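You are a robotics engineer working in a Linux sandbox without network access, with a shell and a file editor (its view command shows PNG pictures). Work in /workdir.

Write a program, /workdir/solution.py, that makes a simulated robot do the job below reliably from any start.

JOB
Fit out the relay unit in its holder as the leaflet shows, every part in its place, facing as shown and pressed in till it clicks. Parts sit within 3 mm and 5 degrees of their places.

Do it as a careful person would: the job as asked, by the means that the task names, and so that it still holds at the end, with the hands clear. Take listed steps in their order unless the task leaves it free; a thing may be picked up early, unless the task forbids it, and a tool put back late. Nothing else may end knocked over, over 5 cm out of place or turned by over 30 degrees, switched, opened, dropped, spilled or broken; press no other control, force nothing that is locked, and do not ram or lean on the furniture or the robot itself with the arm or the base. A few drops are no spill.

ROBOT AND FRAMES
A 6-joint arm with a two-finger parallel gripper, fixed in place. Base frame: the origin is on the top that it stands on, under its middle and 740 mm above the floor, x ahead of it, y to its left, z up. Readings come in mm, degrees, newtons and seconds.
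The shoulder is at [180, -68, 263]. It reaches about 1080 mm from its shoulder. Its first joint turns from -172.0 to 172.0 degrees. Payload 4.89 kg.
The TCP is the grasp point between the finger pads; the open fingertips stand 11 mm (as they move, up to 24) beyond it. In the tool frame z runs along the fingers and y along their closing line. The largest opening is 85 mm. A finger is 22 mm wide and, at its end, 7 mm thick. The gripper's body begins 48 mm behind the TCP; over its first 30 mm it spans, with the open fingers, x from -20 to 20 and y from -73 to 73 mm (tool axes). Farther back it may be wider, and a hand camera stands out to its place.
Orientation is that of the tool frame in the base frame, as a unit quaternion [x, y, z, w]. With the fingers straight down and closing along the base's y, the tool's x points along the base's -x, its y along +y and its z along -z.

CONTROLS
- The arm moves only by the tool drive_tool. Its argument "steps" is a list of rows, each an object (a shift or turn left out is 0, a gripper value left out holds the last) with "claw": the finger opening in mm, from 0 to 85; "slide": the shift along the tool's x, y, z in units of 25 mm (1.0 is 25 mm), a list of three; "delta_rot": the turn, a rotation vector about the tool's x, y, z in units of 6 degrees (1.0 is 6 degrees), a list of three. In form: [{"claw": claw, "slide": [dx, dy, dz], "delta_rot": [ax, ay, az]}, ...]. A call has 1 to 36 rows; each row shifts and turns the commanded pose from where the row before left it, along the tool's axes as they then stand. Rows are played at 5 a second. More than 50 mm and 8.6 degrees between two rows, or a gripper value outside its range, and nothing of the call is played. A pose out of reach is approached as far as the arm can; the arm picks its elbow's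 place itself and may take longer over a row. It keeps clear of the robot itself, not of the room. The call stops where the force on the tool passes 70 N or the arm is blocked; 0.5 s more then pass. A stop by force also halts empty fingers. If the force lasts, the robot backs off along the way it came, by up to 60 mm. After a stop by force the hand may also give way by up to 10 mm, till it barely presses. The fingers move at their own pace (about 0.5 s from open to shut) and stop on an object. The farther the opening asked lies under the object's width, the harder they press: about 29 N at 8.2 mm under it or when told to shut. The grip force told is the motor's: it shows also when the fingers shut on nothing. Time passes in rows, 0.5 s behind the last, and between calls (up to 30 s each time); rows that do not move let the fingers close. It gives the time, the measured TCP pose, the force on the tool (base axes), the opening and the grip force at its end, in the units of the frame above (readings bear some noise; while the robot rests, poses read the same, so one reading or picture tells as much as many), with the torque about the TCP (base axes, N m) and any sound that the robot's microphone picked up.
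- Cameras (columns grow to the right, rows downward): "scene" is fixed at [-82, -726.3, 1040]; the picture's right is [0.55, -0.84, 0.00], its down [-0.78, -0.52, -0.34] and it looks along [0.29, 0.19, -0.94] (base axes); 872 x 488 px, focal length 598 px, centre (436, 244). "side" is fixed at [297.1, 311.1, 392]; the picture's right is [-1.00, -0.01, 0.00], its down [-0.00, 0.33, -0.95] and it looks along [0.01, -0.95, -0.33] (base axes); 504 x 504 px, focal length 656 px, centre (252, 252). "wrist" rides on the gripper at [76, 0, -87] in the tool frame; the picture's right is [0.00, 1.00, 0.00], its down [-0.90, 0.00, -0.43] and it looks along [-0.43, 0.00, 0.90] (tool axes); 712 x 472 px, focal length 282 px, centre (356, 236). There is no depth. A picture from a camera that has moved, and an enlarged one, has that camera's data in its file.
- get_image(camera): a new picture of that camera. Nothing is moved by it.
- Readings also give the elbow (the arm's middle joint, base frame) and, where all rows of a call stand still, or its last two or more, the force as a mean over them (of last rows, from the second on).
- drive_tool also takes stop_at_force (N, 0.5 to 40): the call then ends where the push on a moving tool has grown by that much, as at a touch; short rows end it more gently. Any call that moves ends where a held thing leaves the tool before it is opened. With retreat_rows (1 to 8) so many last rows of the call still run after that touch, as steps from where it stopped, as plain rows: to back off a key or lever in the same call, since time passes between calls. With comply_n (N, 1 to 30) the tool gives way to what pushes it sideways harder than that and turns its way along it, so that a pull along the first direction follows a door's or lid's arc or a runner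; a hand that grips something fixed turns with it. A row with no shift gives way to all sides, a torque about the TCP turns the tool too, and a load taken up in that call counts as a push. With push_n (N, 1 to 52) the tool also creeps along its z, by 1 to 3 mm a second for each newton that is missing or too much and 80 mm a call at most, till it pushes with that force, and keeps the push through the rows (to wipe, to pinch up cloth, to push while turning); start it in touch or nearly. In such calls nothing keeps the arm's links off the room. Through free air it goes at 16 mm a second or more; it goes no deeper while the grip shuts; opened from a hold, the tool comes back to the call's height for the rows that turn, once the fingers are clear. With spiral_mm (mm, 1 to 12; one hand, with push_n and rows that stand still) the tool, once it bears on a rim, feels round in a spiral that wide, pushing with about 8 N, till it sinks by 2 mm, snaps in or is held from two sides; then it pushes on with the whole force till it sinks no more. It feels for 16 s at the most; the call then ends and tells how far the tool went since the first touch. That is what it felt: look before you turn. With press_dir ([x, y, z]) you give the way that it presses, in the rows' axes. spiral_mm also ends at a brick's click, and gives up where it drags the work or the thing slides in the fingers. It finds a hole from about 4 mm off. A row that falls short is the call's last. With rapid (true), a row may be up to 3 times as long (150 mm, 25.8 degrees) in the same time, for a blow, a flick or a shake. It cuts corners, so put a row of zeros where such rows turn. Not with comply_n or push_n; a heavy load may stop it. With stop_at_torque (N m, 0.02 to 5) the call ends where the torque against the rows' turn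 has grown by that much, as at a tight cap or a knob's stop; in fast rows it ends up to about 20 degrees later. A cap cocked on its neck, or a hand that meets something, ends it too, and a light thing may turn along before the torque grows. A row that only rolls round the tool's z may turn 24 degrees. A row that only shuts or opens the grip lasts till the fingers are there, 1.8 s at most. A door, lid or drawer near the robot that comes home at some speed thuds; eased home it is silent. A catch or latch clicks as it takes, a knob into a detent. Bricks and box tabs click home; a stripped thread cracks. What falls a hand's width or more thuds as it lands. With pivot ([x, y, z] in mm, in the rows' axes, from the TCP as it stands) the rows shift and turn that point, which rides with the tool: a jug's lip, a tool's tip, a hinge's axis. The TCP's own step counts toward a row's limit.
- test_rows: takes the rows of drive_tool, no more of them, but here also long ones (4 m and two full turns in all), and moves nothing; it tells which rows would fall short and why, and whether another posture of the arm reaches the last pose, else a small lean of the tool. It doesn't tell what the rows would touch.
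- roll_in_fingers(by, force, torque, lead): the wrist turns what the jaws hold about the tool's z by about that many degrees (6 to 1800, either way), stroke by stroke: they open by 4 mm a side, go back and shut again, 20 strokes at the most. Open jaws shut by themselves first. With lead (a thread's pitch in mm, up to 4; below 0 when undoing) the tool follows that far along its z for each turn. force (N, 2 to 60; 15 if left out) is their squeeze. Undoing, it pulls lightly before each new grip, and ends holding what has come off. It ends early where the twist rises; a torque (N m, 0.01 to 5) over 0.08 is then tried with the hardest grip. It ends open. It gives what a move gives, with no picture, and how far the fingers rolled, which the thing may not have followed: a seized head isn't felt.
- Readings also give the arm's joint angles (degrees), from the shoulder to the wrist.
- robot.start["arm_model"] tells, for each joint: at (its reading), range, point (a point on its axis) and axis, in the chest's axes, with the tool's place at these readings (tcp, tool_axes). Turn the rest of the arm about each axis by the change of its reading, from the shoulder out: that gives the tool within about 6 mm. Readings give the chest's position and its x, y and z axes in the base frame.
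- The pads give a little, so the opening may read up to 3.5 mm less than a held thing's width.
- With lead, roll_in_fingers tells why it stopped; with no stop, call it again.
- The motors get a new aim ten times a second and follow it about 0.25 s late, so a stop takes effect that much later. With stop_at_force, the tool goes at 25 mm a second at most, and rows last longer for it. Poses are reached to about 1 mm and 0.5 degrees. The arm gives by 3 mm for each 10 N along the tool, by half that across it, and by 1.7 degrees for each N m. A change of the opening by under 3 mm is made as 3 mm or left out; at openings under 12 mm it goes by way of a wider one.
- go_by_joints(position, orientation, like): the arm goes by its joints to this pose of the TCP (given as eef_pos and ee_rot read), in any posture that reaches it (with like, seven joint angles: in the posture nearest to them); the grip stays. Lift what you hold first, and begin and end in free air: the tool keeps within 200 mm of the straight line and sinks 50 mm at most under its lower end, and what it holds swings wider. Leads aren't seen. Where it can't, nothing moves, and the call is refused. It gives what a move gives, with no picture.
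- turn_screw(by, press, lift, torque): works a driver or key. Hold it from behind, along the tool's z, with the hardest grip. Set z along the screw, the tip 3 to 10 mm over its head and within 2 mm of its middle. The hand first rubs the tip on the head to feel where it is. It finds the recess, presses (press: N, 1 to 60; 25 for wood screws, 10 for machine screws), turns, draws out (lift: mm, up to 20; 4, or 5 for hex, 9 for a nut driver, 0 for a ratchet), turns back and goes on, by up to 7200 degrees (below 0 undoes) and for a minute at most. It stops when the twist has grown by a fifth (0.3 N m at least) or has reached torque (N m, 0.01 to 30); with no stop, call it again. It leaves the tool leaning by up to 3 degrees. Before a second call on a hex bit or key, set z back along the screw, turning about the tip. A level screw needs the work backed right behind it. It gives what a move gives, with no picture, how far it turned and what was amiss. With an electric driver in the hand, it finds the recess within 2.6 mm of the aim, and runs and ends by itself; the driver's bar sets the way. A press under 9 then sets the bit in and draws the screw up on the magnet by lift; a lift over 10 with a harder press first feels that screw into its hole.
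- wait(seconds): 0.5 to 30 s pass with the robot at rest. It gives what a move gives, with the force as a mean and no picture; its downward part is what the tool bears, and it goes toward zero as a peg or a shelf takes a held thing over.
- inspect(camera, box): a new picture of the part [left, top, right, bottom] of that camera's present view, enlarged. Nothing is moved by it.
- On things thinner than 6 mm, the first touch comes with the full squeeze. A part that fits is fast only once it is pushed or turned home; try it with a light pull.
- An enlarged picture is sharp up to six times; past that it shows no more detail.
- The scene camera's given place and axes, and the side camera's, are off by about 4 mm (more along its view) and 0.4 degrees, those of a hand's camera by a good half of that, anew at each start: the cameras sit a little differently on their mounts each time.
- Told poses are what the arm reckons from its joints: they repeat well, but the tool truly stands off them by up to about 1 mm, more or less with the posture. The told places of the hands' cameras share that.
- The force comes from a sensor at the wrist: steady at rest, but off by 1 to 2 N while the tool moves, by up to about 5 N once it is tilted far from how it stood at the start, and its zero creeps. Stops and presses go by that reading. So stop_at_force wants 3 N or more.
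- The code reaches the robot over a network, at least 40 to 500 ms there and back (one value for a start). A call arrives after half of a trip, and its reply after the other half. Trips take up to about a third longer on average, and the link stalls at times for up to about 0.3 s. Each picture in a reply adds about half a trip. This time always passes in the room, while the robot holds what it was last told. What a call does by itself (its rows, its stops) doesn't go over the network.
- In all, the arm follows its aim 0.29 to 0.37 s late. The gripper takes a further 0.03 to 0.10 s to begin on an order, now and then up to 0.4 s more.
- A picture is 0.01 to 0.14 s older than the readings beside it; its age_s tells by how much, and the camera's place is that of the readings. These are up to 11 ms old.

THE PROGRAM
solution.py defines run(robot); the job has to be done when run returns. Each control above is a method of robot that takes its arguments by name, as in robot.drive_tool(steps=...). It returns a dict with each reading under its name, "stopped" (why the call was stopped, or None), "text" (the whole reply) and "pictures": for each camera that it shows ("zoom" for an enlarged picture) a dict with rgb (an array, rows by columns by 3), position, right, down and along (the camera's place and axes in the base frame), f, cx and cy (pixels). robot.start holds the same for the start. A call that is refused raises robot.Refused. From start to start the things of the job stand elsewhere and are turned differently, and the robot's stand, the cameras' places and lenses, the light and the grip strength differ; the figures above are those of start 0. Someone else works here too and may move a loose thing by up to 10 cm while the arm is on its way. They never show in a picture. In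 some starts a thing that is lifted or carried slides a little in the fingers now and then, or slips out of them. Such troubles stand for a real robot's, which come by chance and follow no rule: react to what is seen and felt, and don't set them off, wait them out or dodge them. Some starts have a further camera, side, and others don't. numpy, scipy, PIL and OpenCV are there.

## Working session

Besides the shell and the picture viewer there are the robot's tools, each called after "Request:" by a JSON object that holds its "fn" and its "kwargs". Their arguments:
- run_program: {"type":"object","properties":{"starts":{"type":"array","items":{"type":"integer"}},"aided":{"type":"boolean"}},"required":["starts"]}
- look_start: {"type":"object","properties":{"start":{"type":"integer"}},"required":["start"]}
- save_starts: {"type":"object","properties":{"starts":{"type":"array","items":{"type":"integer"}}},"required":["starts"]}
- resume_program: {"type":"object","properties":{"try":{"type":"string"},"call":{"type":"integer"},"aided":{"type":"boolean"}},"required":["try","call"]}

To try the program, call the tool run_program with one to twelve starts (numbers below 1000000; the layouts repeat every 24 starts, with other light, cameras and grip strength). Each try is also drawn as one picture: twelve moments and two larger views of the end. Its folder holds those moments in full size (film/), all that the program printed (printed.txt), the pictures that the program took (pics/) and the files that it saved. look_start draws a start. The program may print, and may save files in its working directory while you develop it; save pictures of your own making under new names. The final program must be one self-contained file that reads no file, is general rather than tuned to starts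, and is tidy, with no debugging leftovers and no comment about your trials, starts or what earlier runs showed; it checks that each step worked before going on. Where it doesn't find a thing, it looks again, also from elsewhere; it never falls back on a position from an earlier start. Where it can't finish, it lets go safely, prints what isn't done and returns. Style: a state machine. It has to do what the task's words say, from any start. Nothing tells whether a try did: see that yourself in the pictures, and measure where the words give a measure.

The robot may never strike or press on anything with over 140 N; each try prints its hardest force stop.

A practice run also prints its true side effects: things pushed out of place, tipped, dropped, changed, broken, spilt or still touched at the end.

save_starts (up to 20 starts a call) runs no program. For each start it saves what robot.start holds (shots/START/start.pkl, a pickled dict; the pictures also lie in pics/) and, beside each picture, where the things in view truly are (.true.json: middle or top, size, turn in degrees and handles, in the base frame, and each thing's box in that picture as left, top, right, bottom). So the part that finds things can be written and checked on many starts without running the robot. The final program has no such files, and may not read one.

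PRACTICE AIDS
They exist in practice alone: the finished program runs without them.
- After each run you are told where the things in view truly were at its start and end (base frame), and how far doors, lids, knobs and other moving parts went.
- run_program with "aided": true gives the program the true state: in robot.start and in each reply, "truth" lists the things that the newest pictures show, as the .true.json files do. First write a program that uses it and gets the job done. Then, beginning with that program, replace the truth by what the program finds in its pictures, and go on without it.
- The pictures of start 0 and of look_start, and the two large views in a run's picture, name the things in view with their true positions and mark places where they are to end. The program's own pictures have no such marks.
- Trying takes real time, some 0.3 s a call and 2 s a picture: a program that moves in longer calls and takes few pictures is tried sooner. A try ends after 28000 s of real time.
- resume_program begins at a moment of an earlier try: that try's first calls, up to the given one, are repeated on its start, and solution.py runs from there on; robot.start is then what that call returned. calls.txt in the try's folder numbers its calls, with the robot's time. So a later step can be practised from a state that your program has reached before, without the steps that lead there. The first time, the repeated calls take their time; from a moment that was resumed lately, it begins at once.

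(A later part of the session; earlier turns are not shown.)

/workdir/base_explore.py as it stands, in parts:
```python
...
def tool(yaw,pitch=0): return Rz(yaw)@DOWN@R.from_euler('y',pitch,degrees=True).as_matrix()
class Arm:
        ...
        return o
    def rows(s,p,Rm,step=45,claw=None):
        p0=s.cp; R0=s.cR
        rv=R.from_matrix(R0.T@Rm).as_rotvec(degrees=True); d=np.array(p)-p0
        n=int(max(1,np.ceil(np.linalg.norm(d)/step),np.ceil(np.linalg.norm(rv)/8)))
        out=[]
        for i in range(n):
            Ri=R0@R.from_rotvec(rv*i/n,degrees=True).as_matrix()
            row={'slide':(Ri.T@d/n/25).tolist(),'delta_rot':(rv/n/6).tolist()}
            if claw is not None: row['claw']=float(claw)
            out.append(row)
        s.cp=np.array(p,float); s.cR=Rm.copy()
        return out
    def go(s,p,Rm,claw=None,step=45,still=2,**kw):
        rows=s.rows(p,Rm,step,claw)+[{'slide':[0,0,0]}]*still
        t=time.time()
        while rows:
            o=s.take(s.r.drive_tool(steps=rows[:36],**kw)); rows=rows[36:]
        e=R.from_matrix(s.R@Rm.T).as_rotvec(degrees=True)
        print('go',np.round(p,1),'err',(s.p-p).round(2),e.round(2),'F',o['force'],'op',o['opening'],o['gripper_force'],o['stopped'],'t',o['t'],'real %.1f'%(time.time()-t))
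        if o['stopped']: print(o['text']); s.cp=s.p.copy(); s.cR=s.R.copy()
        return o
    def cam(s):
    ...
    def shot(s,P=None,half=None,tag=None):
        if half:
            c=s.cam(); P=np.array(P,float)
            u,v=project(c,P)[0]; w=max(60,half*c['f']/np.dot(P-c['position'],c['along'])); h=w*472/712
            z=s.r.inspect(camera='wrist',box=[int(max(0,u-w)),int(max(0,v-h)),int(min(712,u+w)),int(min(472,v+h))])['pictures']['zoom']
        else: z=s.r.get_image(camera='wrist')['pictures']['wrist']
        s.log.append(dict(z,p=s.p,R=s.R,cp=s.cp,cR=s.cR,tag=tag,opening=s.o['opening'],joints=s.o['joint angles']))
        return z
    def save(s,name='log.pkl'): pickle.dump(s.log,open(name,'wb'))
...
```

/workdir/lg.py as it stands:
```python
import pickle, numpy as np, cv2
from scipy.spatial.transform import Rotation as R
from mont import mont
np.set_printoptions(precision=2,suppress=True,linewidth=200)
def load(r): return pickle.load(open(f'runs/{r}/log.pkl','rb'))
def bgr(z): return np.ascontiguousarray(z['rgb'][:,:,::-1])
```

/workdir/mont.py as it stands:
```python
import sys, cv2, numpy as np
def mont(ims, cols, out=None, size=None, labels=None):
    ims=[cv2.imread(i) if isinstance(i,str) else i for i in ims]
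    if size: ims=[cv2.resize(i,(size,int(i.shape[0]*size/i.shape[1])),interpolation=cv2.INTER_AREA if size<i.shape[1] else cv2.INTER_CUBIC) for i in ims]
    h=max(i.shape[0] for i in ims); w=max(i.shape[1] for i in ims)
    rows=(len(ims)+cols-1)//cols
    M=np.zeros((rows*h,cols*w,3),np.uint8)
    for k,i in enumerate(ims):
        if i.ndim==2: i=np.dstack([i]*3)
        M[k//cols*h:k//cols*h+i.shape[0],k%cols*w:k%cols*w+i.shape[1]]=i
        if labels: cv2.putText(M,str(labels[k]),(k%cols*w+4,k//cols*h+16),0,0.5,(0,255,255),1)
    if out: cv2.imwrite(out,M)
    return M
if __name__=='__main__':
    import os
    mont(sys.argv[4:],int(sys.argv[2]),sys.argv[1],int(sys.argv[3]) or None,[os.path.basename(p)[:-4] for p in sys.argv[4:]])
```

Request:
{"fn": "run_program", "kwargs": {"starts": [1], "aided": true}}

```text
start 1: the program crashed; ended at 43 s after 41 calls; force stops 1, the hardest at 80 N; side effects: none; picture: runs/006_start1/film.png
truly, at the start (base frame, mm): power relay middle [177.0, -361.0, 18.0], turned -66.0 degrees; power relay middle [149.0, -276.0, 18.0], turned -82.0 degrees; power relay middle [243.0, -340.0, 18.0], turned -58.0 degrees; power relay middle [216.0, -254.0, 18.0], turned -77.0 degrees; blade fuse middle [218.0, -845.0, 17.0], turned -90.0 degrees; blade fuse middle [218.0, -895.0, 17.0], turned -90.0 degrees; terminal block middle [276.0, -825.0, 16.0], turned -82.0 degrees; terminal block middle [276.0, -915.0, 16.0], turned -96.0 degrees; supply block middle [331.0, -825.0, 16.0], turned -98.0 degrees; processor module middle [331.0, -910.0, 13.0], turned -85.0 degrees; heat sink middle [383.0, -825.0, 17.0], turned -78.0 degrees; buzzer middle [383.0, -910.0, 14.0], turned -90.0 degrees; relay guard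 middle [303.0, -274.0, 21.0], turned -70.0 degrees; relay unit middle [273.0, -600.0, 18.0], turned -90.0 degrees; relay kit tray middle [234.0, -296.0, 6.0], turned -72.0 degrees
truly, at the end (base frame, mm): power relay middle [177.0, -361.0, 18.0], turned -66.0 degrees; power relay middle [149.0, -276.0, 18.0], turned -82.0 degrees; power relay middle [243.0, -340.0, 18.0], turned -58.0 degrees; power relay middle [216.0, -254.0, 18.0], turned -77.0 degrees; blade fuse middle [218.0, -845.0, 17.0], turned -90.0 degrees; blade fuse middle [218.0, -895.0, 17.0], turned -90.0 degrees; terminal block middle [276.0, -825.0, 16.0], turned -82.0 degrees; terminal block middle [276.0, -915.0, 16.0], turned -96.0 degrees; supply block middle [329.0, -833.0, 16.0], turned -80.0 degrees; processor module middle [331.0, -910.0, 13.0], turned -85.0 degrees; heat sink middle [383.0, -825.0, 17.0], turned -78.0 degrees; buzzer middle [383.0, -910.0, 14.0], turned -90.0 degrees; relay guard middle [303.0, -274.0, 21.0], turned -70.0 degrees; relay unit middle [274.0, -599.0, 23.0], turned -90.0 degrees; fuse stand middle [218.0, -870.0, 9.0], turned -90.0 degrees; small parts tray middle [298.0, -870.0, 6.0], turned -90.0 degrees
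22 129.8  -43.09] [-1.07 -0.58 -5.41] F [0.3, 1.2, 0.1] op 85.2 0.0 None t 34.3 real 1.6
go [ 312.8 -822.4   82.1] err [ 11.71 129.04 -44.69] [-0.92 -0.59 -5.51] F [0.8, 0.6, 1.1] op 85.2 0.1 None t 36.0 real 1.3
go [ 257.8 -827.6   82.1] err [ 11.71 134.66 -45.19] [-0.89 -0.84 -5.71] F [1.1, 1.5, 0.3] op 85.2 0.2 None t 37.8 real 1.1
go [ 199.6 -895.    82.1] err [  5.09 140.6  -44.39] [-0.95 -0.55 -5.72] F [0.0, 1.1, 0.7] op 85.2 0.1 None t 39.5 real 1.2
go [ 199.6 -845.    82.1] err [ 10.39 140.5  -44.99] [-0.84 -0.55 -5.7 ] F [-0.5, 0.3, 2.3] op 85.2 0.3 None t 41.2 real 1.3
go [ 266.3 -287.4  105.9] err [ -40.51 -336.65  -50.65] [ -4.54  -1.13 -22.23] F [0.4, -5.1, 0.5] op 85.7 2.2 stopped in row 5: the force on the tool passed its limit at 80 N (the readings are from after the stop); the commanded pose is now the measured one t 43.1 real 2.1
t: 43.1
eef_pos: [225.8, -624.0, 55.2]
ee_rot: [0.013, 0.986, -0.043, 0.159]
force: [0.4, -5.1, 0.5]
wrist_torque: [0.04, 0.07, -0.05]
opening: 85.7
gripper_force: 2.2
joint angles: [-94.2, 38.6, 0.0, 105.6, 148.1, 71.4, -92.1]
elbow: [47.1, -265.0, 594.9]
joints allow a turn about the tool's z of: [260.0, -80.0]
chest position: [0.1, 0.1, 262.9]
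chest axes: [[1.0, 0.0, 0.0], [0.0, 1.0, 0.0], [0.0, 0.0, 1.0]]
stops so far: 1, the hardest at 80 N
stopped in row 5: the force on the tool passed its limit at 80 N (the readings are from after the stop); the commanded pose is now the measured one
Traceback (most recent call last):
  File "solution.py", line 64, in run
    if n=='guard': look([x,y,20],yaw+t+90,pitch,200,85,(n,x,y,t))
                   ~~~~^^^^^^^^^^^^^^^^^^^^^^^^^^^^^^^^^^^^^^^^^^
  File "solution.py", line 58, in look
    a.go(p,Rm); a.shot(P,half,tag)
                ~~~~~~^^^^^^^^^^^^
  File "solution.py", line 44, in shot
    z=s.r.inspect(camera='wrist',box=[int(max(0,u-w)),int(max(0,v-h)),int(min(712,u+w)),int(min(472,v+h))])['pictures']['zoom']
      ~~~~~~~~~~~^^^^^^^^^^^^^^^^^^^^^^^^^^^^^^^^^^^^^^^^^^^^^^^^^^^^^^^^^^^^^^^^^^^^^^^^^^^^^^^^^^^^^^^^^^
Refused: 832 is not a number from 0 to 712
```

```bash
cd /workdir; head -24 runs/006_start1/printed.txt | cut -c1-250
```

```text
go [ 250 -600  200] err [-0.1  0.3 -0.4] [0. 0. 0.] F [0.2, 0.6, 1.0] op 85.2 0.0 None t 2.6 real 1.6
go [ 205.1 -348.5   87.2] err [-0.22  0.08  0.55] [-0.17  0.09 -0.06] F [-0.1, -0.3, -0.1] op 85.2 0.0 None t 5.1 real 1.4
go [ 269.1 -323.7   87.2] err [0.3  0.89 0.15] [ 0.04 -0.11  0.15] F [0.2, -0.1, -0.7] op 85.2 0.0 None t 6.8 real 1.0
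go [ 331.9 -263.5  109.2] err [0.38 0.17 0.75] [ 0.1   0.22 -0.07] F [-0.8, -0.3, -0.8] op 85.2 0.0 None t 8.6 real 1.1
go [ 331.9 -263.5  170. ] err [0.18 0.07 0.6 ] [ 0.04 -0.05 -0.06] F [0.0, -0.1, -0.5] op 85.2 0.0 None t 10.3 real 1.0
go [ 248.8 -845.    77.2] err [-0.18 -0.3   0.05] [ 0.14 -0.09  0.09] F [-0.2, 0.5, 0.7] op 85.2 0.1 None t 14.2 real 3.4
go [ 248.8 -895.    77.2] err [-1.08 16.5   0.05] [ 0.03 -0.09  0.11] F [-0.6, 0.7, -0.1] op 85.2 0.1 None t 15.6 real 1.0
go [ 306.5 -820.7   77.2] err [-0.78 17.22 -0.55] [-0.19 -0.26 -0.07] F [-0.2, -0.1, 0.4] op 85.2 0.0 None t 17.6 real 1.2
go [ 361.5 -829.3   77.2] err [-0.68 17.38 -0.55] [-0.05 -0.13  0.01] F [-1.0, 0.6, 0.8] op 85.2 0.0 None t 19.4 real 1.1
go [ 361.7 -907.3   77.2] err [-1.36 86.62 -0.25] [ -0.33  -0.17 -11.16] F [-0.1, 0.1, -0.1] op 85.2 0.0 None t 20.5 real 0.8
go [ 413.1 -818.6   77.2] err [14.8  75.6  -0.95] [ -0.27   0.01 -11.12] F [-0.7, -0.1, -1.0] op 85.2 0.0 None t 22.4 real 1.3
go [ 413.8 -910.    77.2] err [  3.82 117.9   -0.75] [-0.62 -0.52 -5.85] F [-0.2, 0.3, -0.2] op 85.2 0.1 None t 23.8 real 1.0
go [ 413.8 -910.   170. ] err [  1.62 120.5  -42.3 ] [-0.82 -0.52 -5.69] F [-0.4, 0.7, -0.2] op 85.2 0.1 None t 25.1 real 1.0
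go [ 413.8 -910.   170. ] err [  1.62 120.6  -42.4 ] [-0.82 -0.52 -5.69] F [-0.2, 0.6, -0.1] op 85.2 0.0 None t 26.5 real 0.9
go [ 364.6 -910.    82.1] err [  2.99 124.3  -42.69] [-1.1  -0.43 -5.51] F [-0.1, 1.0, 0.5] op 85.2 0.0 None t 28.9 real 1.8
go [ 364.6 -910.   170. ] err [  2.59 125.6  -43.1 ] [-0.99 -0.43 -5.49] F [0.4, 1.2, 0.7] op 85.2 0.2 None t 30.6 real 1.2
go [ 365.  -828.8   82.1] err [ 11.29 123.72 -44.09] [-1.02 -0.68 -5.9 ] F [0.0, 2.3, 0.4] op 85.2 0.0 None t 32.4 real 1.3
go [ 312.7 -911.6   82.1] err [  3.22 129.8  -43.09] [-1.07 -0.58 -5.41] F [0.3, 1.2, 0.1] op 85.2 0.0 None t 34.3 real 1.6
go [ 312.8 -822.4   82.1] err [ 11.71 129.04 -44.69] [-0.92 -0.59 -5.51] F [0.8, 0.6, 1.1] op 85.2 0.1 None t 36.0 real 1.3
go [ 257.8 -827.6   82.1] err [ 11.71 134.66 -45.19] [-0.89 -0.84 -5.71] F [1.1, 1.5, 0.3] op 85.2 0.2 None t 37.8 real 1.1
go [ 199.6 -895.    82.1] err [  5.09 140.6  -44.39] [-0.95 -0.55 -5.72] F [0.0, 1.1, 0.7] op 85.2 0.1 None t 39.5 real 1.2
go [ 199.6 -845.    82.1] err [ 10.39 140.5  -44.99] [-0.84 -0.55 -5.7 ] F [-0.5, 0.3, 2.3] op 85.2 0.3 None t 41.2 real 1.3
go [ 266.3 -287.4  105.9] err [ -40.51 -336.65  -50.65] [ -4.54  -1.13 -22.23] F [0.4, -5.1, 0.5] op 85.7 2.2 stopped in row 5: the force on the tool passed its limit at 80 N (the readings are from after the stop); the commanded pose is now the measu
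t: 43.1
```

```bash
cd /workdir; python3 - <<'EOF'
s=open('base_explore.py').read()
s=s.replace("""        if o['stopped']: print(o['text']); s.cp=s.p.copy(); s.cR=s.R.copy()
""","""        if o['stopped'] or np.linalg.norm(s.p-p)>3.5 or np.linalg.norm(e)>2: print(o['text']); s.cp=s.p.copy(); s.cR=s.R.copy(); o['short']=True
""")
open('base_explore.py','w').write(s)
EOF
cat base_explore.py > solution.py; cat >> solution.py <<'EOF'
def run(robot):
    a=Arm(robot)
    def look(P,yaw,pitch,d,half,tag,off=0):
        Rm=tool(yaw,pitch)
        al=np.radians(25.5+off); ray=np.array([-np.sin(al),0,np.cos(al)])
        p=np.array(P)-Rm@(np.array([75.5,0,-86.8])+d*ray)
        if not a.go(p,Rm).get('short'): a.shot(P,half,tag)
    a.go([250,-600,200],tool(0))
    for p,yaw in (([200,-300,220],0),([230,-230,220],-90),([250,-250,200],-180),([150,-400,150],70),([60,-350,220],0),([300,-200,130],-180),([100,-400,100],70)):
        a.go([a.cp[0],a.cp[1],220],a.cR)
        if not a.go([p[0],p[1],220],tool(yaw)).get('short'):
            a.go(p,tool(yaw)); a.shot(tag='ped')
    a.go([250,-600,200],tool(0))
    things=[('relayO',177,-361,-66),('relayB',243,-340,-58),('guard',303,-274,-70),('fuse',218,-845,-90),('fuseY',218,-895,-90),('term',276,-825,-82),('supply',331,-825,-98),('proc',331,-910,-85),('sink',383,-825,-78),('buzzer',383,-910,-90)]
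    views=((0,0),(0,-18),(-45,-10),(-90,-18),(-135,-10),(-180,-10))
    for yaw,pitch in views:
        for n,x,y,t in things:
            if n=='guard': look([x,y,20],yaw+t+90,pitch,210,85,(n,x,y,t))
            else: look([x,y,18],yaw+t+90,pitch,170 if n[:5]!='relay' else 180,30,(n,x,y,t), -20 if pitch==0 else 0)
            if n in('guard','fuse'): a.go([a.cp[0],a.cp[1],130],a.cR)
        things=things[::-1]
        a.go([a.cp[0],a.cp[1],130],a.cR)
        a.save()
    a.go([250,-600,200],tool(0))
    a.save()
EOF
```

```text
(no output)
```

Request:
{"fn": "run_program", "kwargs": {"starts": [1], "aided": true}}

```text
start 1: the program ran to its end; ended at 153 s after 119 calls; force stops 0; side effects: none; picture: runs/007_start1/film.png
truly, at the start (base frame, mm): power relay middle [177.0, -361.0, 18.0], turned -66.0 degrees; power relay middle [149.0, -276.0, 18.0], turned -82.0 degrees; power relay middle [243.0, -340.0, 18.0], turned -58.0 degrees; power relay middle [216.0, -254.0, 18.0], turned -77.0 degrees; blade fuse middle [218.0, -845.0, 17.0], turned -90.0 degrees; blade fuse middle [218.0, -895.0, 17.0], turned -90.0 degrees; terminal block middle [276.0, -825.0, 16.0], turned -82.0 degrees; terminal block middle [276.0, -915.0, 16.0], turned -96.0 degrees; supply block middle [331.0, -825.0, 16.0], turned -98.0 degrees; processor module middle [331.0, -910.0, 13.0], turned -85.0 degrees; heat sink middle [383.0, -825.0, 17.0], turned -78.0 degrees; buzzer middle [383.0, -910.0, 14.0], turned -90.0 degrees; relay guard middle [303.0, -274.0, 21.0], turned -70.0 degrees; relay unit middle [273.0, -600.0, 18.0], turned -90.0 degrees; relay kit tray middle [234.0, -296.0, 6.0], turned -72.0 degrees
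truly, at the end (base frame, mm): power relay middle [177.0, -361.0, 18.0], turned -66.0 degrees; power relay middle [149.0, -276.0, 18.0], turned -82.0 degrees; power relay middle [243.0, -340.0, 18.0], turned -58.0 degrees; power relay middle [216.0, -254.0, 18.0], turned -77.0 degrees; blade fuse middle [218.0, -845.0, 17.0], turned -90.0 degrees; blade fuse middle [218.0, -895.0, 17.0], turned -90.0 degrees; terminal block middle [276.0, -825.0, 16.0], turned -82.0 degrees; terminal block middle [276.0, -915.0, 16.0], turned -96.0 degrees; supply block middle [331.0, -825.0, 16.0], turned -98.0 degrees; processor module middle [331.0, -910.0, 13.0], turned -85.0 degrees; heat sink middle [383.0, -825.0, 17.0], turned -78.0 degrees; buzzer middle [383.0, -910.0, 14.0], turned -90.0 degrees; relay guard middle [303.0, -274.0, 21.0], turned -70.0 degrees; relay unit middle [273.0, -600.0, 18.0], turned -90.0 degrees; leaflet middle [533.0, -491.0, 133.0], turned -100.0 degrees; fuse stand middle [218.0, -870.0, 9.0], turned -90.0 degrees
-75.6, 83.7, 0.0, 1.2, 90.4, 98.6, 58.3]
elbow: [172.0, -407.1, 310.0]
out of reach, approached as far as the arm can: row 1 (row 1: joint 3 at its end (1 is at the shoulder); short by 6.0 mm and 6.0 degrees)
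joints allow a turn about the tool's z of: [110.0, -230.0]
chest position: [0.1, 0.1, 262.9]
chest axes: [[1.0, 0.0, 0.0], [0.0, 1.0, 0.0], [0.0, 0.0, 1.0]]
go [ 392.1 -823.1   84. ] err [ 0.01 -1.23 -0.43] [-0.21  0.01  0.11] F [0.1, 0.0, 0.3] op 85.2 0.2 None t 126.1 real 1.8
go [ 340.3 -909.2   84. ] err [26.14 44.69 -0.13] [-0.39 -0.    3.67] F [0.2, 0.7, 0.4] op 85.2 0.1 None t 127.7 real 1.2
t: 127.7
eef_pos: [366.4, -864.5, 83.9]
ee_rot: [0.993, 0.075, -0.087, 0.01]
force: [0.2, 0.7, 0.4]
wrist_torque: [-0.08, 0.02, 0.01]
opening: 85.2
gripper_force: 0.1
joint angles: [-76.2, 85.1, 0.0, 1.5, 86.1, 100.1, 95.2]
elbow: [168.0, -409.8, 299.9]
out of reach, approached as far as the arm can: row 2 (row 2: joint 3 at its end (1 is at the shoulder); short by 19.0 mm and 1.0 degrees)
joints allow a turn about the tool's z of: [80.0, -270.0]
chest position: [0.1, 0.1, 262.9]
chest axes: [[1.0, -0.0001, 0.0], [0.0001, 1.0, 0.0], [0.0, 0.0, 1.0]]
go [ 340.2 -826.3   84. ] err [0.2  0.29 0.27] [ 0.09 -0.12 -0.07] F [0.4, 0.8, 0.6] op 85.2 0.1 None t 129.4 real 1.4
go [ 285.2 -823.7   84. ] err [ 0.4   0.31 -0.33] [ 0.23 -0.09 -0.19] F [0.7, 0.2, 0.7] op 85.2 0.1 None t 131.1 real 1.7
go [ 227.3 -895.    84. ] err [-0.29  0.5  -0.33] [ 0.22 -0.13 -0.13] F [0.8, 0.6, 0.7] op 85.2 0.1 None t 133.1 real 1.5
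go [ 227.3 -845.    84. ] err [ 0.31  0.5  -0.63] [ 0.22 -0.13 -0.13] F [0.0, 0.3, 0.1] op 85.2 0.1 None t 134.8 real 1.3
go [ 227.3 -845.   130. ] err [ 0.01  0.5  -0.6 ] [ 0.1  -0.13 -0.12] F [0.3, 0.4, -0.1] op 85.2 0.0 None t 136.6 real 1.6
go [ 333.6 -262.9  118.6] err [ 0.24  0.58 -0.09] [ 0.07 -0.32  0.01] F [0.2, -0.4, 0.0] op 85.2 0.2 None t 140.6 real 4.7
go [ 333.6 -262.9  130. ] err [0.04 0.48 0.1 ] [ 0.18 -0.3  -0.  ] F [0.1, -0.4, 0.7] op 85.2 0.0 None t 142.1 real 1.0
go [ 255.8 -332.    92.2] err [-0.01  0.5  -0.37] [ 0.06 -0.2   0.04] F [0.1, 0.5, -0.5] op 85.2 0.1 None t 143.9 real 1.0
go [ 190.8 -354.9   92.2] err [ 0.3   0.66 -0.27] [-0.04 -0.28 -0.01] F [-0.3, 0.7, 0.3] op 85.2 0.1 None t 145.6 real 0.9
go [ 190.8 -354.9  130. ] err [ 0.2   0.56 -0.7 ] [-0.04 -0.28 -0.01] F [-0.6, -0.3, 0.5] op 85.2 0.1 None t 147.1 real 1.2
go [ 250 -600  200] err [ 0.2  0.4 -0.2] [-0.11  0.    0.  ] F [0.0, 0.6, 0.3] op 85.2 0.0 None t 152.5 real 4.5
```

```bash
cd /workdir; python3 -c "
from lg import *
L=load('007_start1')
print([(i,z['tag'][0]) for i,z in enumerate(L)])
mont([bgr(z) for z in L if z['tag']=='ped'],3,'v/a.png',labels=range(9))
S=[(i,z) for i,z in enumerate(L) if z['tag'][0] in('relayO','relayB')]
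mont([bgr(z)[:,120:-120] for i,z in S],4,'v/b.png',labels=[i for i,z in S])
"

```

```text
[(0, 'p'), (1, 'p'), (2, 'p'), (3, 'p'), (4, 'relayO'), (5, 'relayB'), (6, 'guard'), (7, 'fuseY'), (8, 'term'), (9, 'supply'), (10, 'proc'), (11, 'sink'), (12, 'sink'), (13, 'supply'), (14, 'term'), (15, 'fuseY'), (16, 'fuse'), (17, 'guard'), (18, 'relayB'), (19, 'relayO')]
```

View /workdir/v/a.png

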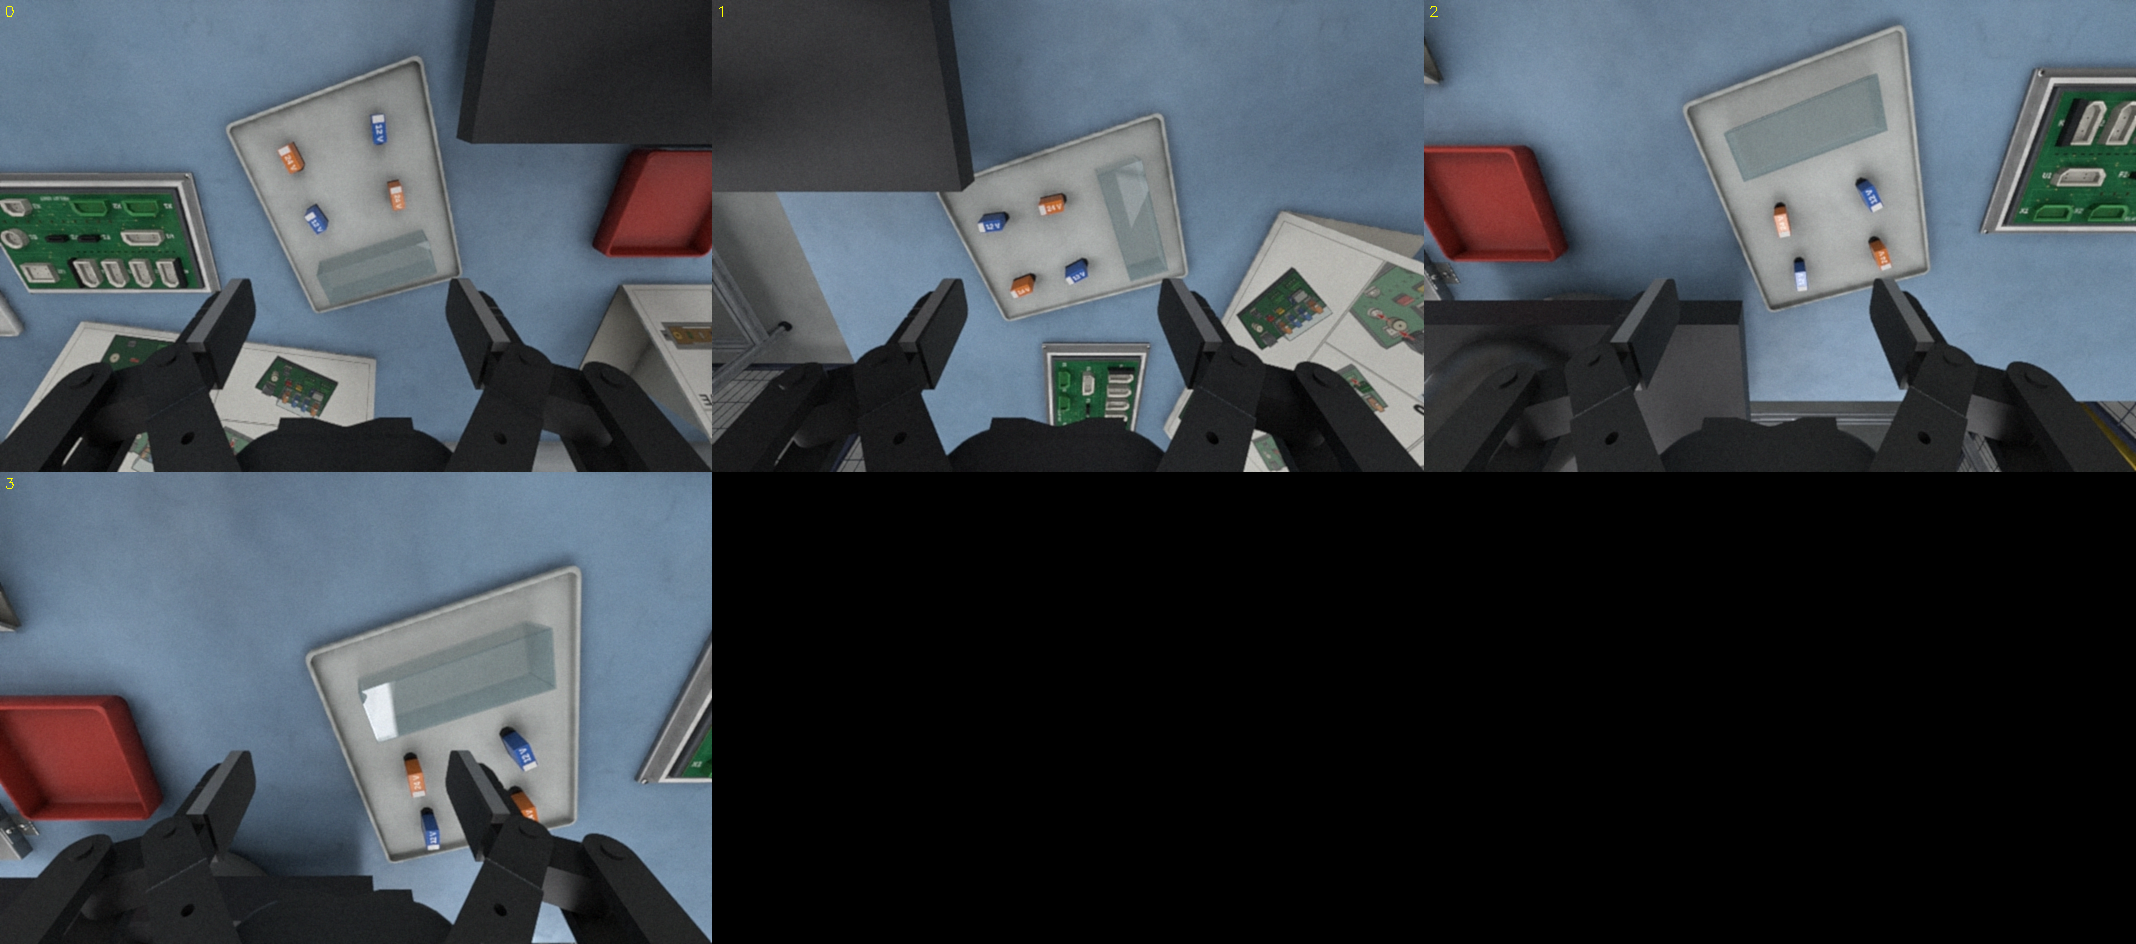

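View /workdir/v/b.png

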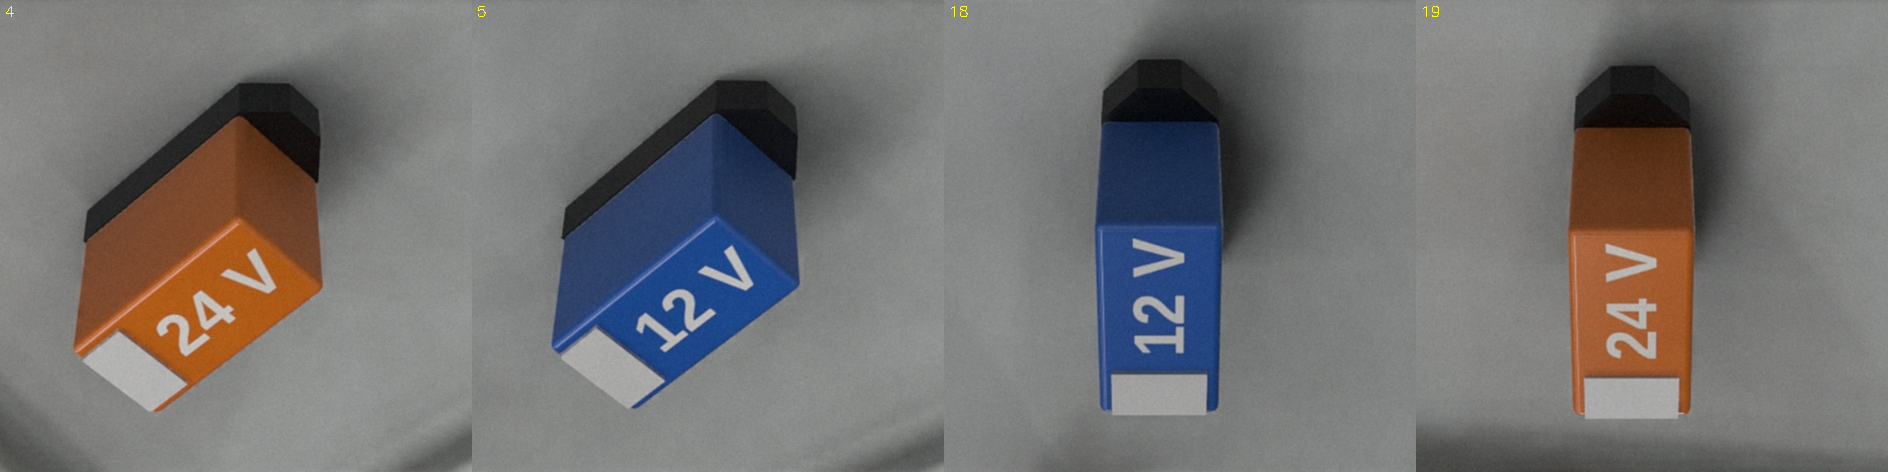

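```bash
cd /workdir; grep -E "^go|reach|stopp|joint angles|clear" runs/007_start1/printed.txt | cut -c1-220 | head -60
```

```text
go [ 250 -600  200] err [ 0.  -0.1 -0.3] [0. 0. 0.] F [0.5, 0.7, 0.8] op 85.2 0.0 None t 2.6 real 1.9
go [ 250. -600.  220.] err [ 0.   0.2 -0.1] [0. 0. 0.] F [0.9, 0.3, 0.7] op 85.2 0.2 None t 3.9 real 1.3
go [ 200 -300  220] err [ 0.4  0.5 -0.6] [0. 0. 0.] F [0.8, 0.4, -0.4] op 85.2 0.1 None t 6.5 real 2.0
go [ 200 -300  220] err [ 0.4  0.4 -0.5] [0. 0. 0.] F [1.2, 0.4, -0.2] op 85.2 0.0 None t 7.8 real 2.0
go [ 200. -300.  220.] err [ 0.4  0.4 -0.5] [0. 0. 0.] F [0.9, 0.1, -0.2] op 85.2 0.0 None t 9.4 real 1.2
go [ 230 -230  220] err [-0.1  0.1  0. ] [-0.08  0.24 -0.  ] F [0.1, 0.3, 0.6] op 85.2 0.1 None t 12.9 real 2.7
go [ 230 -230  220] err [-0.1  0.1  0. ] [-0.08  0.24 -0.  ] F [0.3, 0.2, 0.5] op 85.2 0.0 None t 14.3 real 1.9
go [ 230. -230.  220.] err [-0.1  0.1  0. ] [-0.08  0.24 -0.  ] F [0.3, 0.2, 0.5] op 85.2 0.0 None t 15.8 real 0.9
go [ 250 -250  220] err [-0.1  0.2 -0.1] [-0.    0.11  0.11] F [-0.8, 0.5, 0.6] op 85.2 0.1 None t 19.4 real 2.1
go [ 250 -250  200] err [-0.3  0.4 -0.2] [-0.    0.11  0.11] F [0.2, 0.9, 0.9] op 85.2 0.1 None t 20.7 real 1.9
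go [ 250. -250.  220.] err [-0.3  0.5 -0.1] [-0.    0.11  0.11] F [0.7, 0.6, -0.4] op 85.2 0.0 None t 22.2 real 0.8
go [ 150 -400  220] err [16.4 27.2  0.3] [ 0.13 -0.19 20.32] F [0.5, 0.8, 0.3] op 85.2 0.2 None t 25.4 real 2.1
joint angles: [-94.4, -8.0, 0.0, 132.4, 124.2, 89.8, 175.2]
out of reach, approached as far as the arm can: row 12 (row 12: joint 6 at its end (1 is at the shoulder); short by 6.0 mm and 4.0 degrees)
go [ 166.4 -372.8  220. ] err [-0.9  0.5 -0.6] [-0.08 -0.08 -0.49] F [0.3, 0.6, 0.4] op 85.2 0.1 None t 26.8 real 1.7
go [  60 -350  220] err [104.3 -23.   -0.7] [-0.13 -0.25 89.84] F [-0.2, -0.1, 0.9] op 85.2 0.1 None t 27.7 real 0.9
joint angles: [-94.7, -8.0, 0.0, 132.5, 124.4, 89.8, 175.3]
out of reach, approached as far as the arm can: row 1 (row 1: joint 6 at its end (1 is at the shoulder); short by 8.0 mm and 7.0 degrees)
go [ 164.3 -373.   220. ] err [0.  0.  0.2] [0. 0. 0.] F [-0.1, 0.4, 0.9] op 85.2 0.1 None t 29.1 real 1.0
go [ 300 -200  220] err [-0.1  0.3  0.1] [-0.23 -0.23 -0.11] F [0.7, 0.5, -0.1] op 85.2 0.1 None t 32.6 real 2.4
go [ 300 -200  130] err [0.6 0.2 0.7] [-0.23 -0.23 -0.23] F [0.4, 1.0, -0.7] op 85.2 0.1 None t 34.2 real 1.9
go [ 300. -200.  220.] err [0.  0.2 0.9] [-0.23 -0.23 -0.23] F [0.2, 0.2, 1.0] op 85.2 0.0 None t 35.9 real 1.2
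go [ 100 -400  220] err [22.9 24.6  0.2] [-0.05 -0.73 13.35] F [-0.3, 0.5, 0.5] op 85.2 0.0 None t 39.3 real 2.5
joint angles: [-101.5, -9.3, 0.0, 133.4, 124.0, 89.3, 175.1]
out of reach, approached as far as the arm can: row 13 (row 13: joint 6 at its end (1 is at the shoulder); short by 13.0 mm and 6.0 degrees)
go [ 250 -600  200] err [-127.4  223.6   20.2] [-0.5  -0.38 83.35] F [0.1, 0.9, 0.6] op 85.2 0.1 None t 40.2 real 1.5
joint angles: [-101.5, -9.2, 0.0, 133.3, 124.1, 89.4, 175.0]
out of reach, approached as far as the arm can: row 1 (row 1: joint 6 at its end (1 is at the shoulder); short by 23.0 mm and 7.0 degrees)
go [ 230.2 -337.3  110.4] err [-107.31  -38.19  108.53] [-0.39 -0.45 58.94] F [0.4, 1.1, 0.8] op 85.2 0.1 None t 41.2 real 0.8
joint angles: [-101.5, -9.2, 0.0, 133.6, 124.3, 89.4, 175.6]
out of reach, approached as far as the arm can: row 1 (row 1: joint 6 at its end (1 is at the shoulder); short by 19.0 mm and 7.0 degrees)
go [ 292.4 -309.1  110.4] err [-169.5   -66.37  108.53] [-0.36 -0.47 50.94] F [0.3, 1.1, 0.8] op 85.2 0.1 None t 42.2 real 0.8
joint angles: [-101.5, -9.2, 0.0, 133.6, 124.3, 89.4, 175.6]
out of reach, approached as far as the arm can: row 1 (row 1: joint 6 at its end (1 is at the shoulder); short by 30.0 mm and 7.0 degrees)
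go [ 289.  -279.1  122.7] err [-166.69  -95.5    95.36] [-0.82 -0.88 62.87] F [0.5, 0.4, 0.6] op 85.2 0.1 None t 43.1 real 0.8
joint angles: [-102.0, -9.4, 0.0, 134.0, 124.5, 88.9, 175.1]
out of reach, approached as far as the arm can: row 1 (row 1: joint 6 at its end (1 is at the shoulder); short by 26.0 mm and 8.0 degrees)
go [ 122.3 -374.6  130. ] err [ 0.3  0.3 -0.1] [0. 0. 0.] F [0.5, 0.6, 0.7] op 85.2 0.1 None t 44.7 real 1.1
go [ 277.2 -845.   100.4] err [-155.51  468.9    29.48] [-1.   -0.75 82.86] F [0.4, 0.9, 0.3] op 85.2 0.1 None t 45.7 real 1.6
joint angles: [-102.0, 3.1, 0.0, 140.5, 143.6, 88.9, 175.1]
out of reach, approached as far as the arm can: row 1 (row 1: joint 6 at its end (1 is at the shoulder); short by 39.0 mm and 7.0 degrees)
go [ 121.7 -376.1  130. ] err [0. 0. 0.] [0. 0. 0.] F [0.5, 0.7, 0.5] op 85.2 0.0 None t 47.1 real 1.0
go [ 277.2 -895.   100.4] err [-155.51  516.3    29.28] [-1.   -0.75 82.46] F [-0.2, 1.2, 0.8] op 85.2 0.1 None t 48.0 real 1.0
joint angles: [-101.9, 3.4, 0.0, 140.2, 143.6, 88.9, 175.6]
out of reach, approached as far as the arm can: row 1 (row 1: joint 6 at its end (1 is at the shoulder); short by 40.0 mm and 6.0 degrees)
go [ 334.6 -816.8  100.4] err [-213.73  435.96   29.18] [-1.4  -1.09 74.45] F [0.5, 0.7, 0.6] op 85.2 0.0 None t 49.0 real 1.0
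joint angles: [-102.3, 3.6, 0.0, 140.1, 143.7, 88.4, 175.2]
out of reach, approached as far as the arm can: row 1 (row 1: joint 6 at its end (1 is at the shoulder); short by 42.0 mm and 7.0 degrees)
go [ 389.6 -833.2  100.4] err [-268.23  451.14   28.98] [-1.6  -0.91 90.45] F [-0.3, 1.3, 0.9] op 85.2 0.0 None t 50.0 real 0.9
joint angles: [-102.2, 3.8, 0.0, 139.9, 143.7, 88.4, 175.4]
out of reach, approached as far as the arm can: row 1 (row 1: joint 6 at its end (1 is at the shoulder); short by 43.0 mm and 7.0 degrees)
go [ 390.  -904.8  100.4] err [-269.08  521.04   29.08] [-1.44 -1.05 77.45] F [-0.1, 1.0, -0.1] op 85.2 0.2 None t 50.9 real 1.7
joint angles: [-102.2, 4.0, 0.0, 139.6, 143.7, 88.4, 175.3]
out of reach, approached as far as the arm can: row 1 (row 1: joint 6 at its end (1 is at the shoulder); short by 40.0 mm and 5.0 degrees)
go [ 440.9 -812.7  100.4] err [-319.51  426.19   28.98] [-1.82 -1.42 70.45] F [0.1, 0.3, 0.9] op 85.2 0.1 None t 51.9 real 0.8
joint angles: [-102.4, 4.2, 0.0, 139.4, 143.7, 87.9, 175.2]
out of reach, approached as far as the arm can: row 1 (row 1: joint 6 at its end (1 is at the shoulder); short by 43.0 mm and 6.0 degrees)
go [ 442.2 -910.   100.4] err [-320.31  522.2    29.08] [-2.   -1.25 82.45] F [0.2, 0.9, 1.0] op 85.2 0.1 None t 52.9 real 0.9
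joint angles: [-102.3, 4.4, 0.0, 139.2, 143.7, 87.9, 175.3]
out of reach, approached as far as the arm can: row 1 (row 1: joint 6 at its end (1 is at the shoulder); short by 42.0 mm and 6.0 degrees)
```

```bash
cd /workdir; python3 - <<'EOF'
s=open('base_explore.py').read()
a=s.index("    def rows("); b=s.index("    def go(")
s=s[:a]+'''    def rows(s,p,Rm,step=45,claw=None):
        p0=s.cp; R0=s.cR
        def split(M):
            y=np.degrees(np.arctan2(-M[0,1],M[1,1])); y=(y+265)%360-265
            return y,R.from_matrix(tool(y).T@M).as_rotvec(degrees=True)
        y0,t0=split(R0); y1,t1=split(Rm); d=np.array(p)-p0
        n=int(max(1,np.ceil(np.linalg.norm(d)/step),np.ceil((abs(y1-y0)+np.linalg.norm(t1-t0))/8)))
        Rs=[tool(y0+(y1-y0)*i/n)@R.from_rotvec(t0+(t1-t0)*i/n,degrees=True).as_matrix() for i in range(n+1)]
        out=[]
        for i in range(n):
            row={'slide':(Rs[i].T@d/n/25).tolist(),'delta_rot':(R.from_matrix(Rs[i].T@Rs[i+1]).as_rotvec(degrees=True)/6).tolist()}
            if claw is not None: row['claw']=float(claw)
            out.append(row)
        s.cp=np.array(p,float); s.cR=Rm.copy()
        return out
'''+s[b:]
open('base_explore.py','w').write(s)
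EOF
cat base_explore.py > solution.py; cat >> solution.py <<'EOF'
def run(robot):
    a=Arm(robot)
    def look(P,yaw,pitch,d,half,tag,off=0):
        Rm=tool(yaw,pitch)
        al=np.radians(25.5+off); ray=np.array([-np.sin(al),0,np.cos(al)])
        p=np.array(P)-Rm@(np.array([75.5,0,-86.8])+d*ray)
        if not a.go(p,Rm).get('short'): a.shot(P,half,tag)
    a.go([250,-550,200],tool(0))
    for yaw,pitch,d in ((0,0,220),(0,25.5,220),(-90,0,230),(-180,10,230),(-90,-15,230),(0,-15,220)):
        look([273,-550,20],yaw,pitch,d,130,('board',),-5)
    a.go([250,-550,200],tool(0))
    things=[('relayO',192,-288,-104),('relayB',258,-311,-96),('guard',346,-294,-108),('fuse',194,-823,-78),('fuseY',204,-872,-78),('term',247,-791,-70),('supply',301,-780,-86),('proc',318,-863,-73),('sink',351,-769,-66),('buzzer',369,-852,-78)]
    views=((0,0),(0,-18),(-45,-10),(-90,-18),(-135,-10),(-180,-10))
    for yaw,pitch in views:
        for n,x,y,t in things:
            if n=='guard': look([x,y,20],yaw+t+90,pitch,230,85,(n,x,y,t))
            else: look([x,y,18],yaw+t+90,pitch,170 if n[:5]!='relay' else 200,30,(n,x,y,t), -20 if pitch==0 else 0)
            if n in('guard','fuse'): a.go([a.cp[0],a.cp[1],140],a.cR)
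        things=things[::-1]
        a.go([a.cp[0],a.cp[1],140],a.cR)
        a.save()
    a.go([250,-600,200],tool(0))
    a.save()
EOF
cat > t3.py <<'EOF'
from lg import *
L=load('007_start1'); m=pickle.load(open('ba.pkl','rb'))[2]
def ray(z,u,v):
    Rm=np.c_[z['right'],z['down'],z['along']]; d=Rm@[(u-z['cx'])/z['f'],(v-z['cy'])/z['f'],1]
    return z['position']+Rm@m[:3],d/np.linalg.norm(d)
def tri(obs):
    A=np.zeros((3,3));b=np.zeros(3); rs=[ray(L[i],u,v) for i,u,v in obs]
    for p,d in rs: M=np.eye(3)-np.outer(d,d);A+=M;b+=M@p
    X=np.linalg.solve(A,b); print(X,[round(float(np.linalg.norm(np.cross(X-p,d))),1) for p,d in rs])
tri([(0,473,143),(1,962-712,191),(2,1739-1424,324)])
tri([(0,457,138),(1,974-712,181),(2,1742-1424,301)])
EOF
python3 t3.py
```

```text
[ 151.63 -215.58   99.87] [0.9, 0.2, 0.8]
[ 151.6  -215.66   68.36] [0.1, 0.7, 0.8]
```

Request:
{"fn": "run_program", "kwargs": {"starts": [0], "aided": true}}

```text
start 0: the program ran to its end; ended at 194 s after 139 calls; force stops 0; side effects: none; picture: runs/008_start0/film.png
truly, at the start (base frame, mm): power relay middle [192.0, -288.0, 18.0], turned -104.0 degrees; power relay middle [222.0, -203.0, 18.0], turned -120.0 degrees; power relay middle [258.0, -311.0, 18.0], turned -96.0 degrees; power relay middle [288.0, -226.0, 18.0], turned -115.0 degrees; blade fuse middle [194.0, -823.0, 17.0], turned -78.0 degrees; blade fuse middle [204.0, -872.0, 17.0], turned -78.0 degrees; terminal block middle [247.0, -791.0, 16.0], turned -70.0 degrees; terminal block middle [265.0, -879.0, 16.0], turned -84.0 degrees; supply block middle [301.0, -780.0, 16.0], turned -86.0 degrees; processor module middle [318.0, -863.0, 13.0], turned -73.0 degrees; heat sink middle [351.0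, -769.0, 17.0], turned -66.0 degrees; buzzer middle [369.0, -852.0, 14.0], turned -78.0 degrees; relay guard middle [346.0, -294.0, 21.0], turned -108.0 degrees
truly, at the end (base frame, mm): power relay middle [192.0, -288.0, 18.0], turned -104.0 degrees; power relay middle [222.0, -203.0, 18.0], turned -120.0 degrees; power relay middle [258.0, -311.0, 18.0], turned -96.0 degrees; power relay middle [288.0, -226.0, 18.0], turned -115.0 degrees; blade fuse middle [194.0, -823.0, 17.0], turned -78.0 degrees; blade fuse middle [204.0, -872.0, 17.0], turned -78.0 degrees; terminal block middle [247.0, -791.0, 16.0], turned -70.0 degrees; terminal block middle [265.0, -879.0, 16.0], turned -84.0 degrees; supply block middle [301.0, -780.0, 16.0], turned -86.0 degrees; processor module middle [318.0, -863.0, 13.0], turned -73.0 degrees; heat sink middle [351.0, -769.0, 17.0], turned -66.0 degrees; buzzer middle [369.0, -852.0, 14.0], turned -78.0 degrees; relay guard middle [346.0, -294.0, 21.0], turned -108.0 degrees; relay unit middle [273.0, -550.0, 18.0], turned -90.0 degrees; small parts tray middle [278.0, -831.0, 6.0], turned -78.0 degrees; leaflet middle [551.0, -554.0, 133.0], turned -89.0 degrees
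0.5, -0.6, 0.4] op 85.3 0.1 None t 142.1 real 1.7
go [ 250.9 -782.6   84. ] err [ 1.27 -0.32  1.57] [-0.1   0.15  0.23] F [-0.8, -1.5, 0.1] op 85.3 0.0 None t 144.5 real 2.0
go [ 307.1 -773.    84. ] err [ 0.8  -0.11  1.67] [-0.02  0.08  0.01] F [-0.2, 0.1, 0.3] op 85.3 0.2 None t 147.0 real 1.9
go [ 322.4 -854.8   84. ] err [ 0.54 -0.51  1.77] [-0.12 -0.01  0.31] F [-0.2, -0.4, -0.3] op 85.3 0.1 None t 149.3 real 1.2
go [ 354.3 -760.3   84. ] err [ 1.37 -0.28  1.77] [-0.22  0.02  0.24] F [0.1, -1.2, 0.0] op 85.3 0.0 None t 151.8 real 1.9
go [ 374.1 -844.2   84. ] err [ 1.04 -0.19  1.47] [-0.11 -0.13  0.01] F [0.0, -0.5, -0.3] op 85.3 0.1 None t 154.2 real 1.5
go [ 374.1 -844.2  140. ] err [ 0.94 -0.19  1.8 ] [-0.11 -0.13  0.01] F [0.1, -0.9, 0.0] op 85.3 0.0 None t 156.4 real 1.4
go [ 378.1 -850.1   84. ] err [0.81 0.07 1.97] [-0.34 -0.   -0.1 ] F [0.0, -0.3, 0.4] op 85.3 0.1 None t 159.1 real 2.1
go [ 359.5 -765.2   84. ] err [ 1.11 -0.38  1.57] [-0.22  0.04  0.13] F [0.1, -1.1, 0.1] op 85.3 0.0 None t 161.4 real 1.6
go [ 326.9 -860.3   84. ] err [ 0.71 -0.92  1.87] [-0.02  0.09  0.09] F [-0.2, 0.1, -0.1] op 85.3 0.2 None t 163.8 real 1.7
go [ 310.3 -779.4   84. ] err [ 0.83 -0.35  1.47] [-0.19 -0.01  0.39] F [-0.4, -0.2, 0.0] op 85.3 0.0 None t 166.1 real 1.6
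go [ 255.7 -787.8   84. ] err [ 1.07 -0.28  1.67] [-0.12 -0.   -0.21] F [0.3, -0.3, 0.1] op 85.3 0.0 None t 168.3 real 1.8
go [ 213.1 -870.1   84. ] err [ 0.71 -0.13  1.97] [-0.08  0.15  0.46] F [0.4, 0.3, 0.7] op 85.3 0.0 None t 170.8 real 1.7
go [ 203.1 -821.1   84. ] err [ 0.51 -0.03  1.77] [-0.23  0.01 -0.11] F [0.3, 0.1, -0.2] op 85.3 0.1 None t 173.1 real 1.5
go [ 203.1 -821.1  140. ] err [ 0.61 -0.53  1.7 ] [-0.23  0.01 -0.11] F [-0.4, 0.1, -0.6] op 85.3 0.0 None t 175.3 real 1.5
go [ 388.  -307.6  134.9] err [-0.28  0.04 -0.08] [-0.25  0.26  0.12] F [-0.2, 0.3, -0.3] op 85.3 0.0 None t 179.3 real 3.0
go [ 388.  -307.6  140. ] err [-0.08 -0.06 -0.2 ] [-0.25  0.26  0.12] F [0.1, 0.0, -0.1] op 85.3 0.1 None t 181.4 real 1.3
go [ 284.6 -313.8  108.5] err [-0.47 -0.51 -0.05] [-0.16  0.12  0.15] F [0.3, 0.4, 0.2] op 85.3 0.0 None t 183.4 real 1.5
go [ 217.9 -294.5  108.5] err [-0.42 -0.14 -0.05] [-0.06 -0.05  0.17] F [0.1, 0.2, -0.1] op 85.3 0.1 None t 185.6 real 1.3
go [ 217.9 -294.5  140. ] err [-0.32 -0.04  0.2 ] [-0.06 -0.05  0.17] F [0.3, -0.2, -0.1] op 85.3 0.0 None t 187.6 real 1.1
go [ 250 -600  200] err [0.8 0.  1.3] [0.11 0.11 0.  ] F [-0.3, 0.3, -0.1] op 85.3 0.0 None t 194.3 real 4.2
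```

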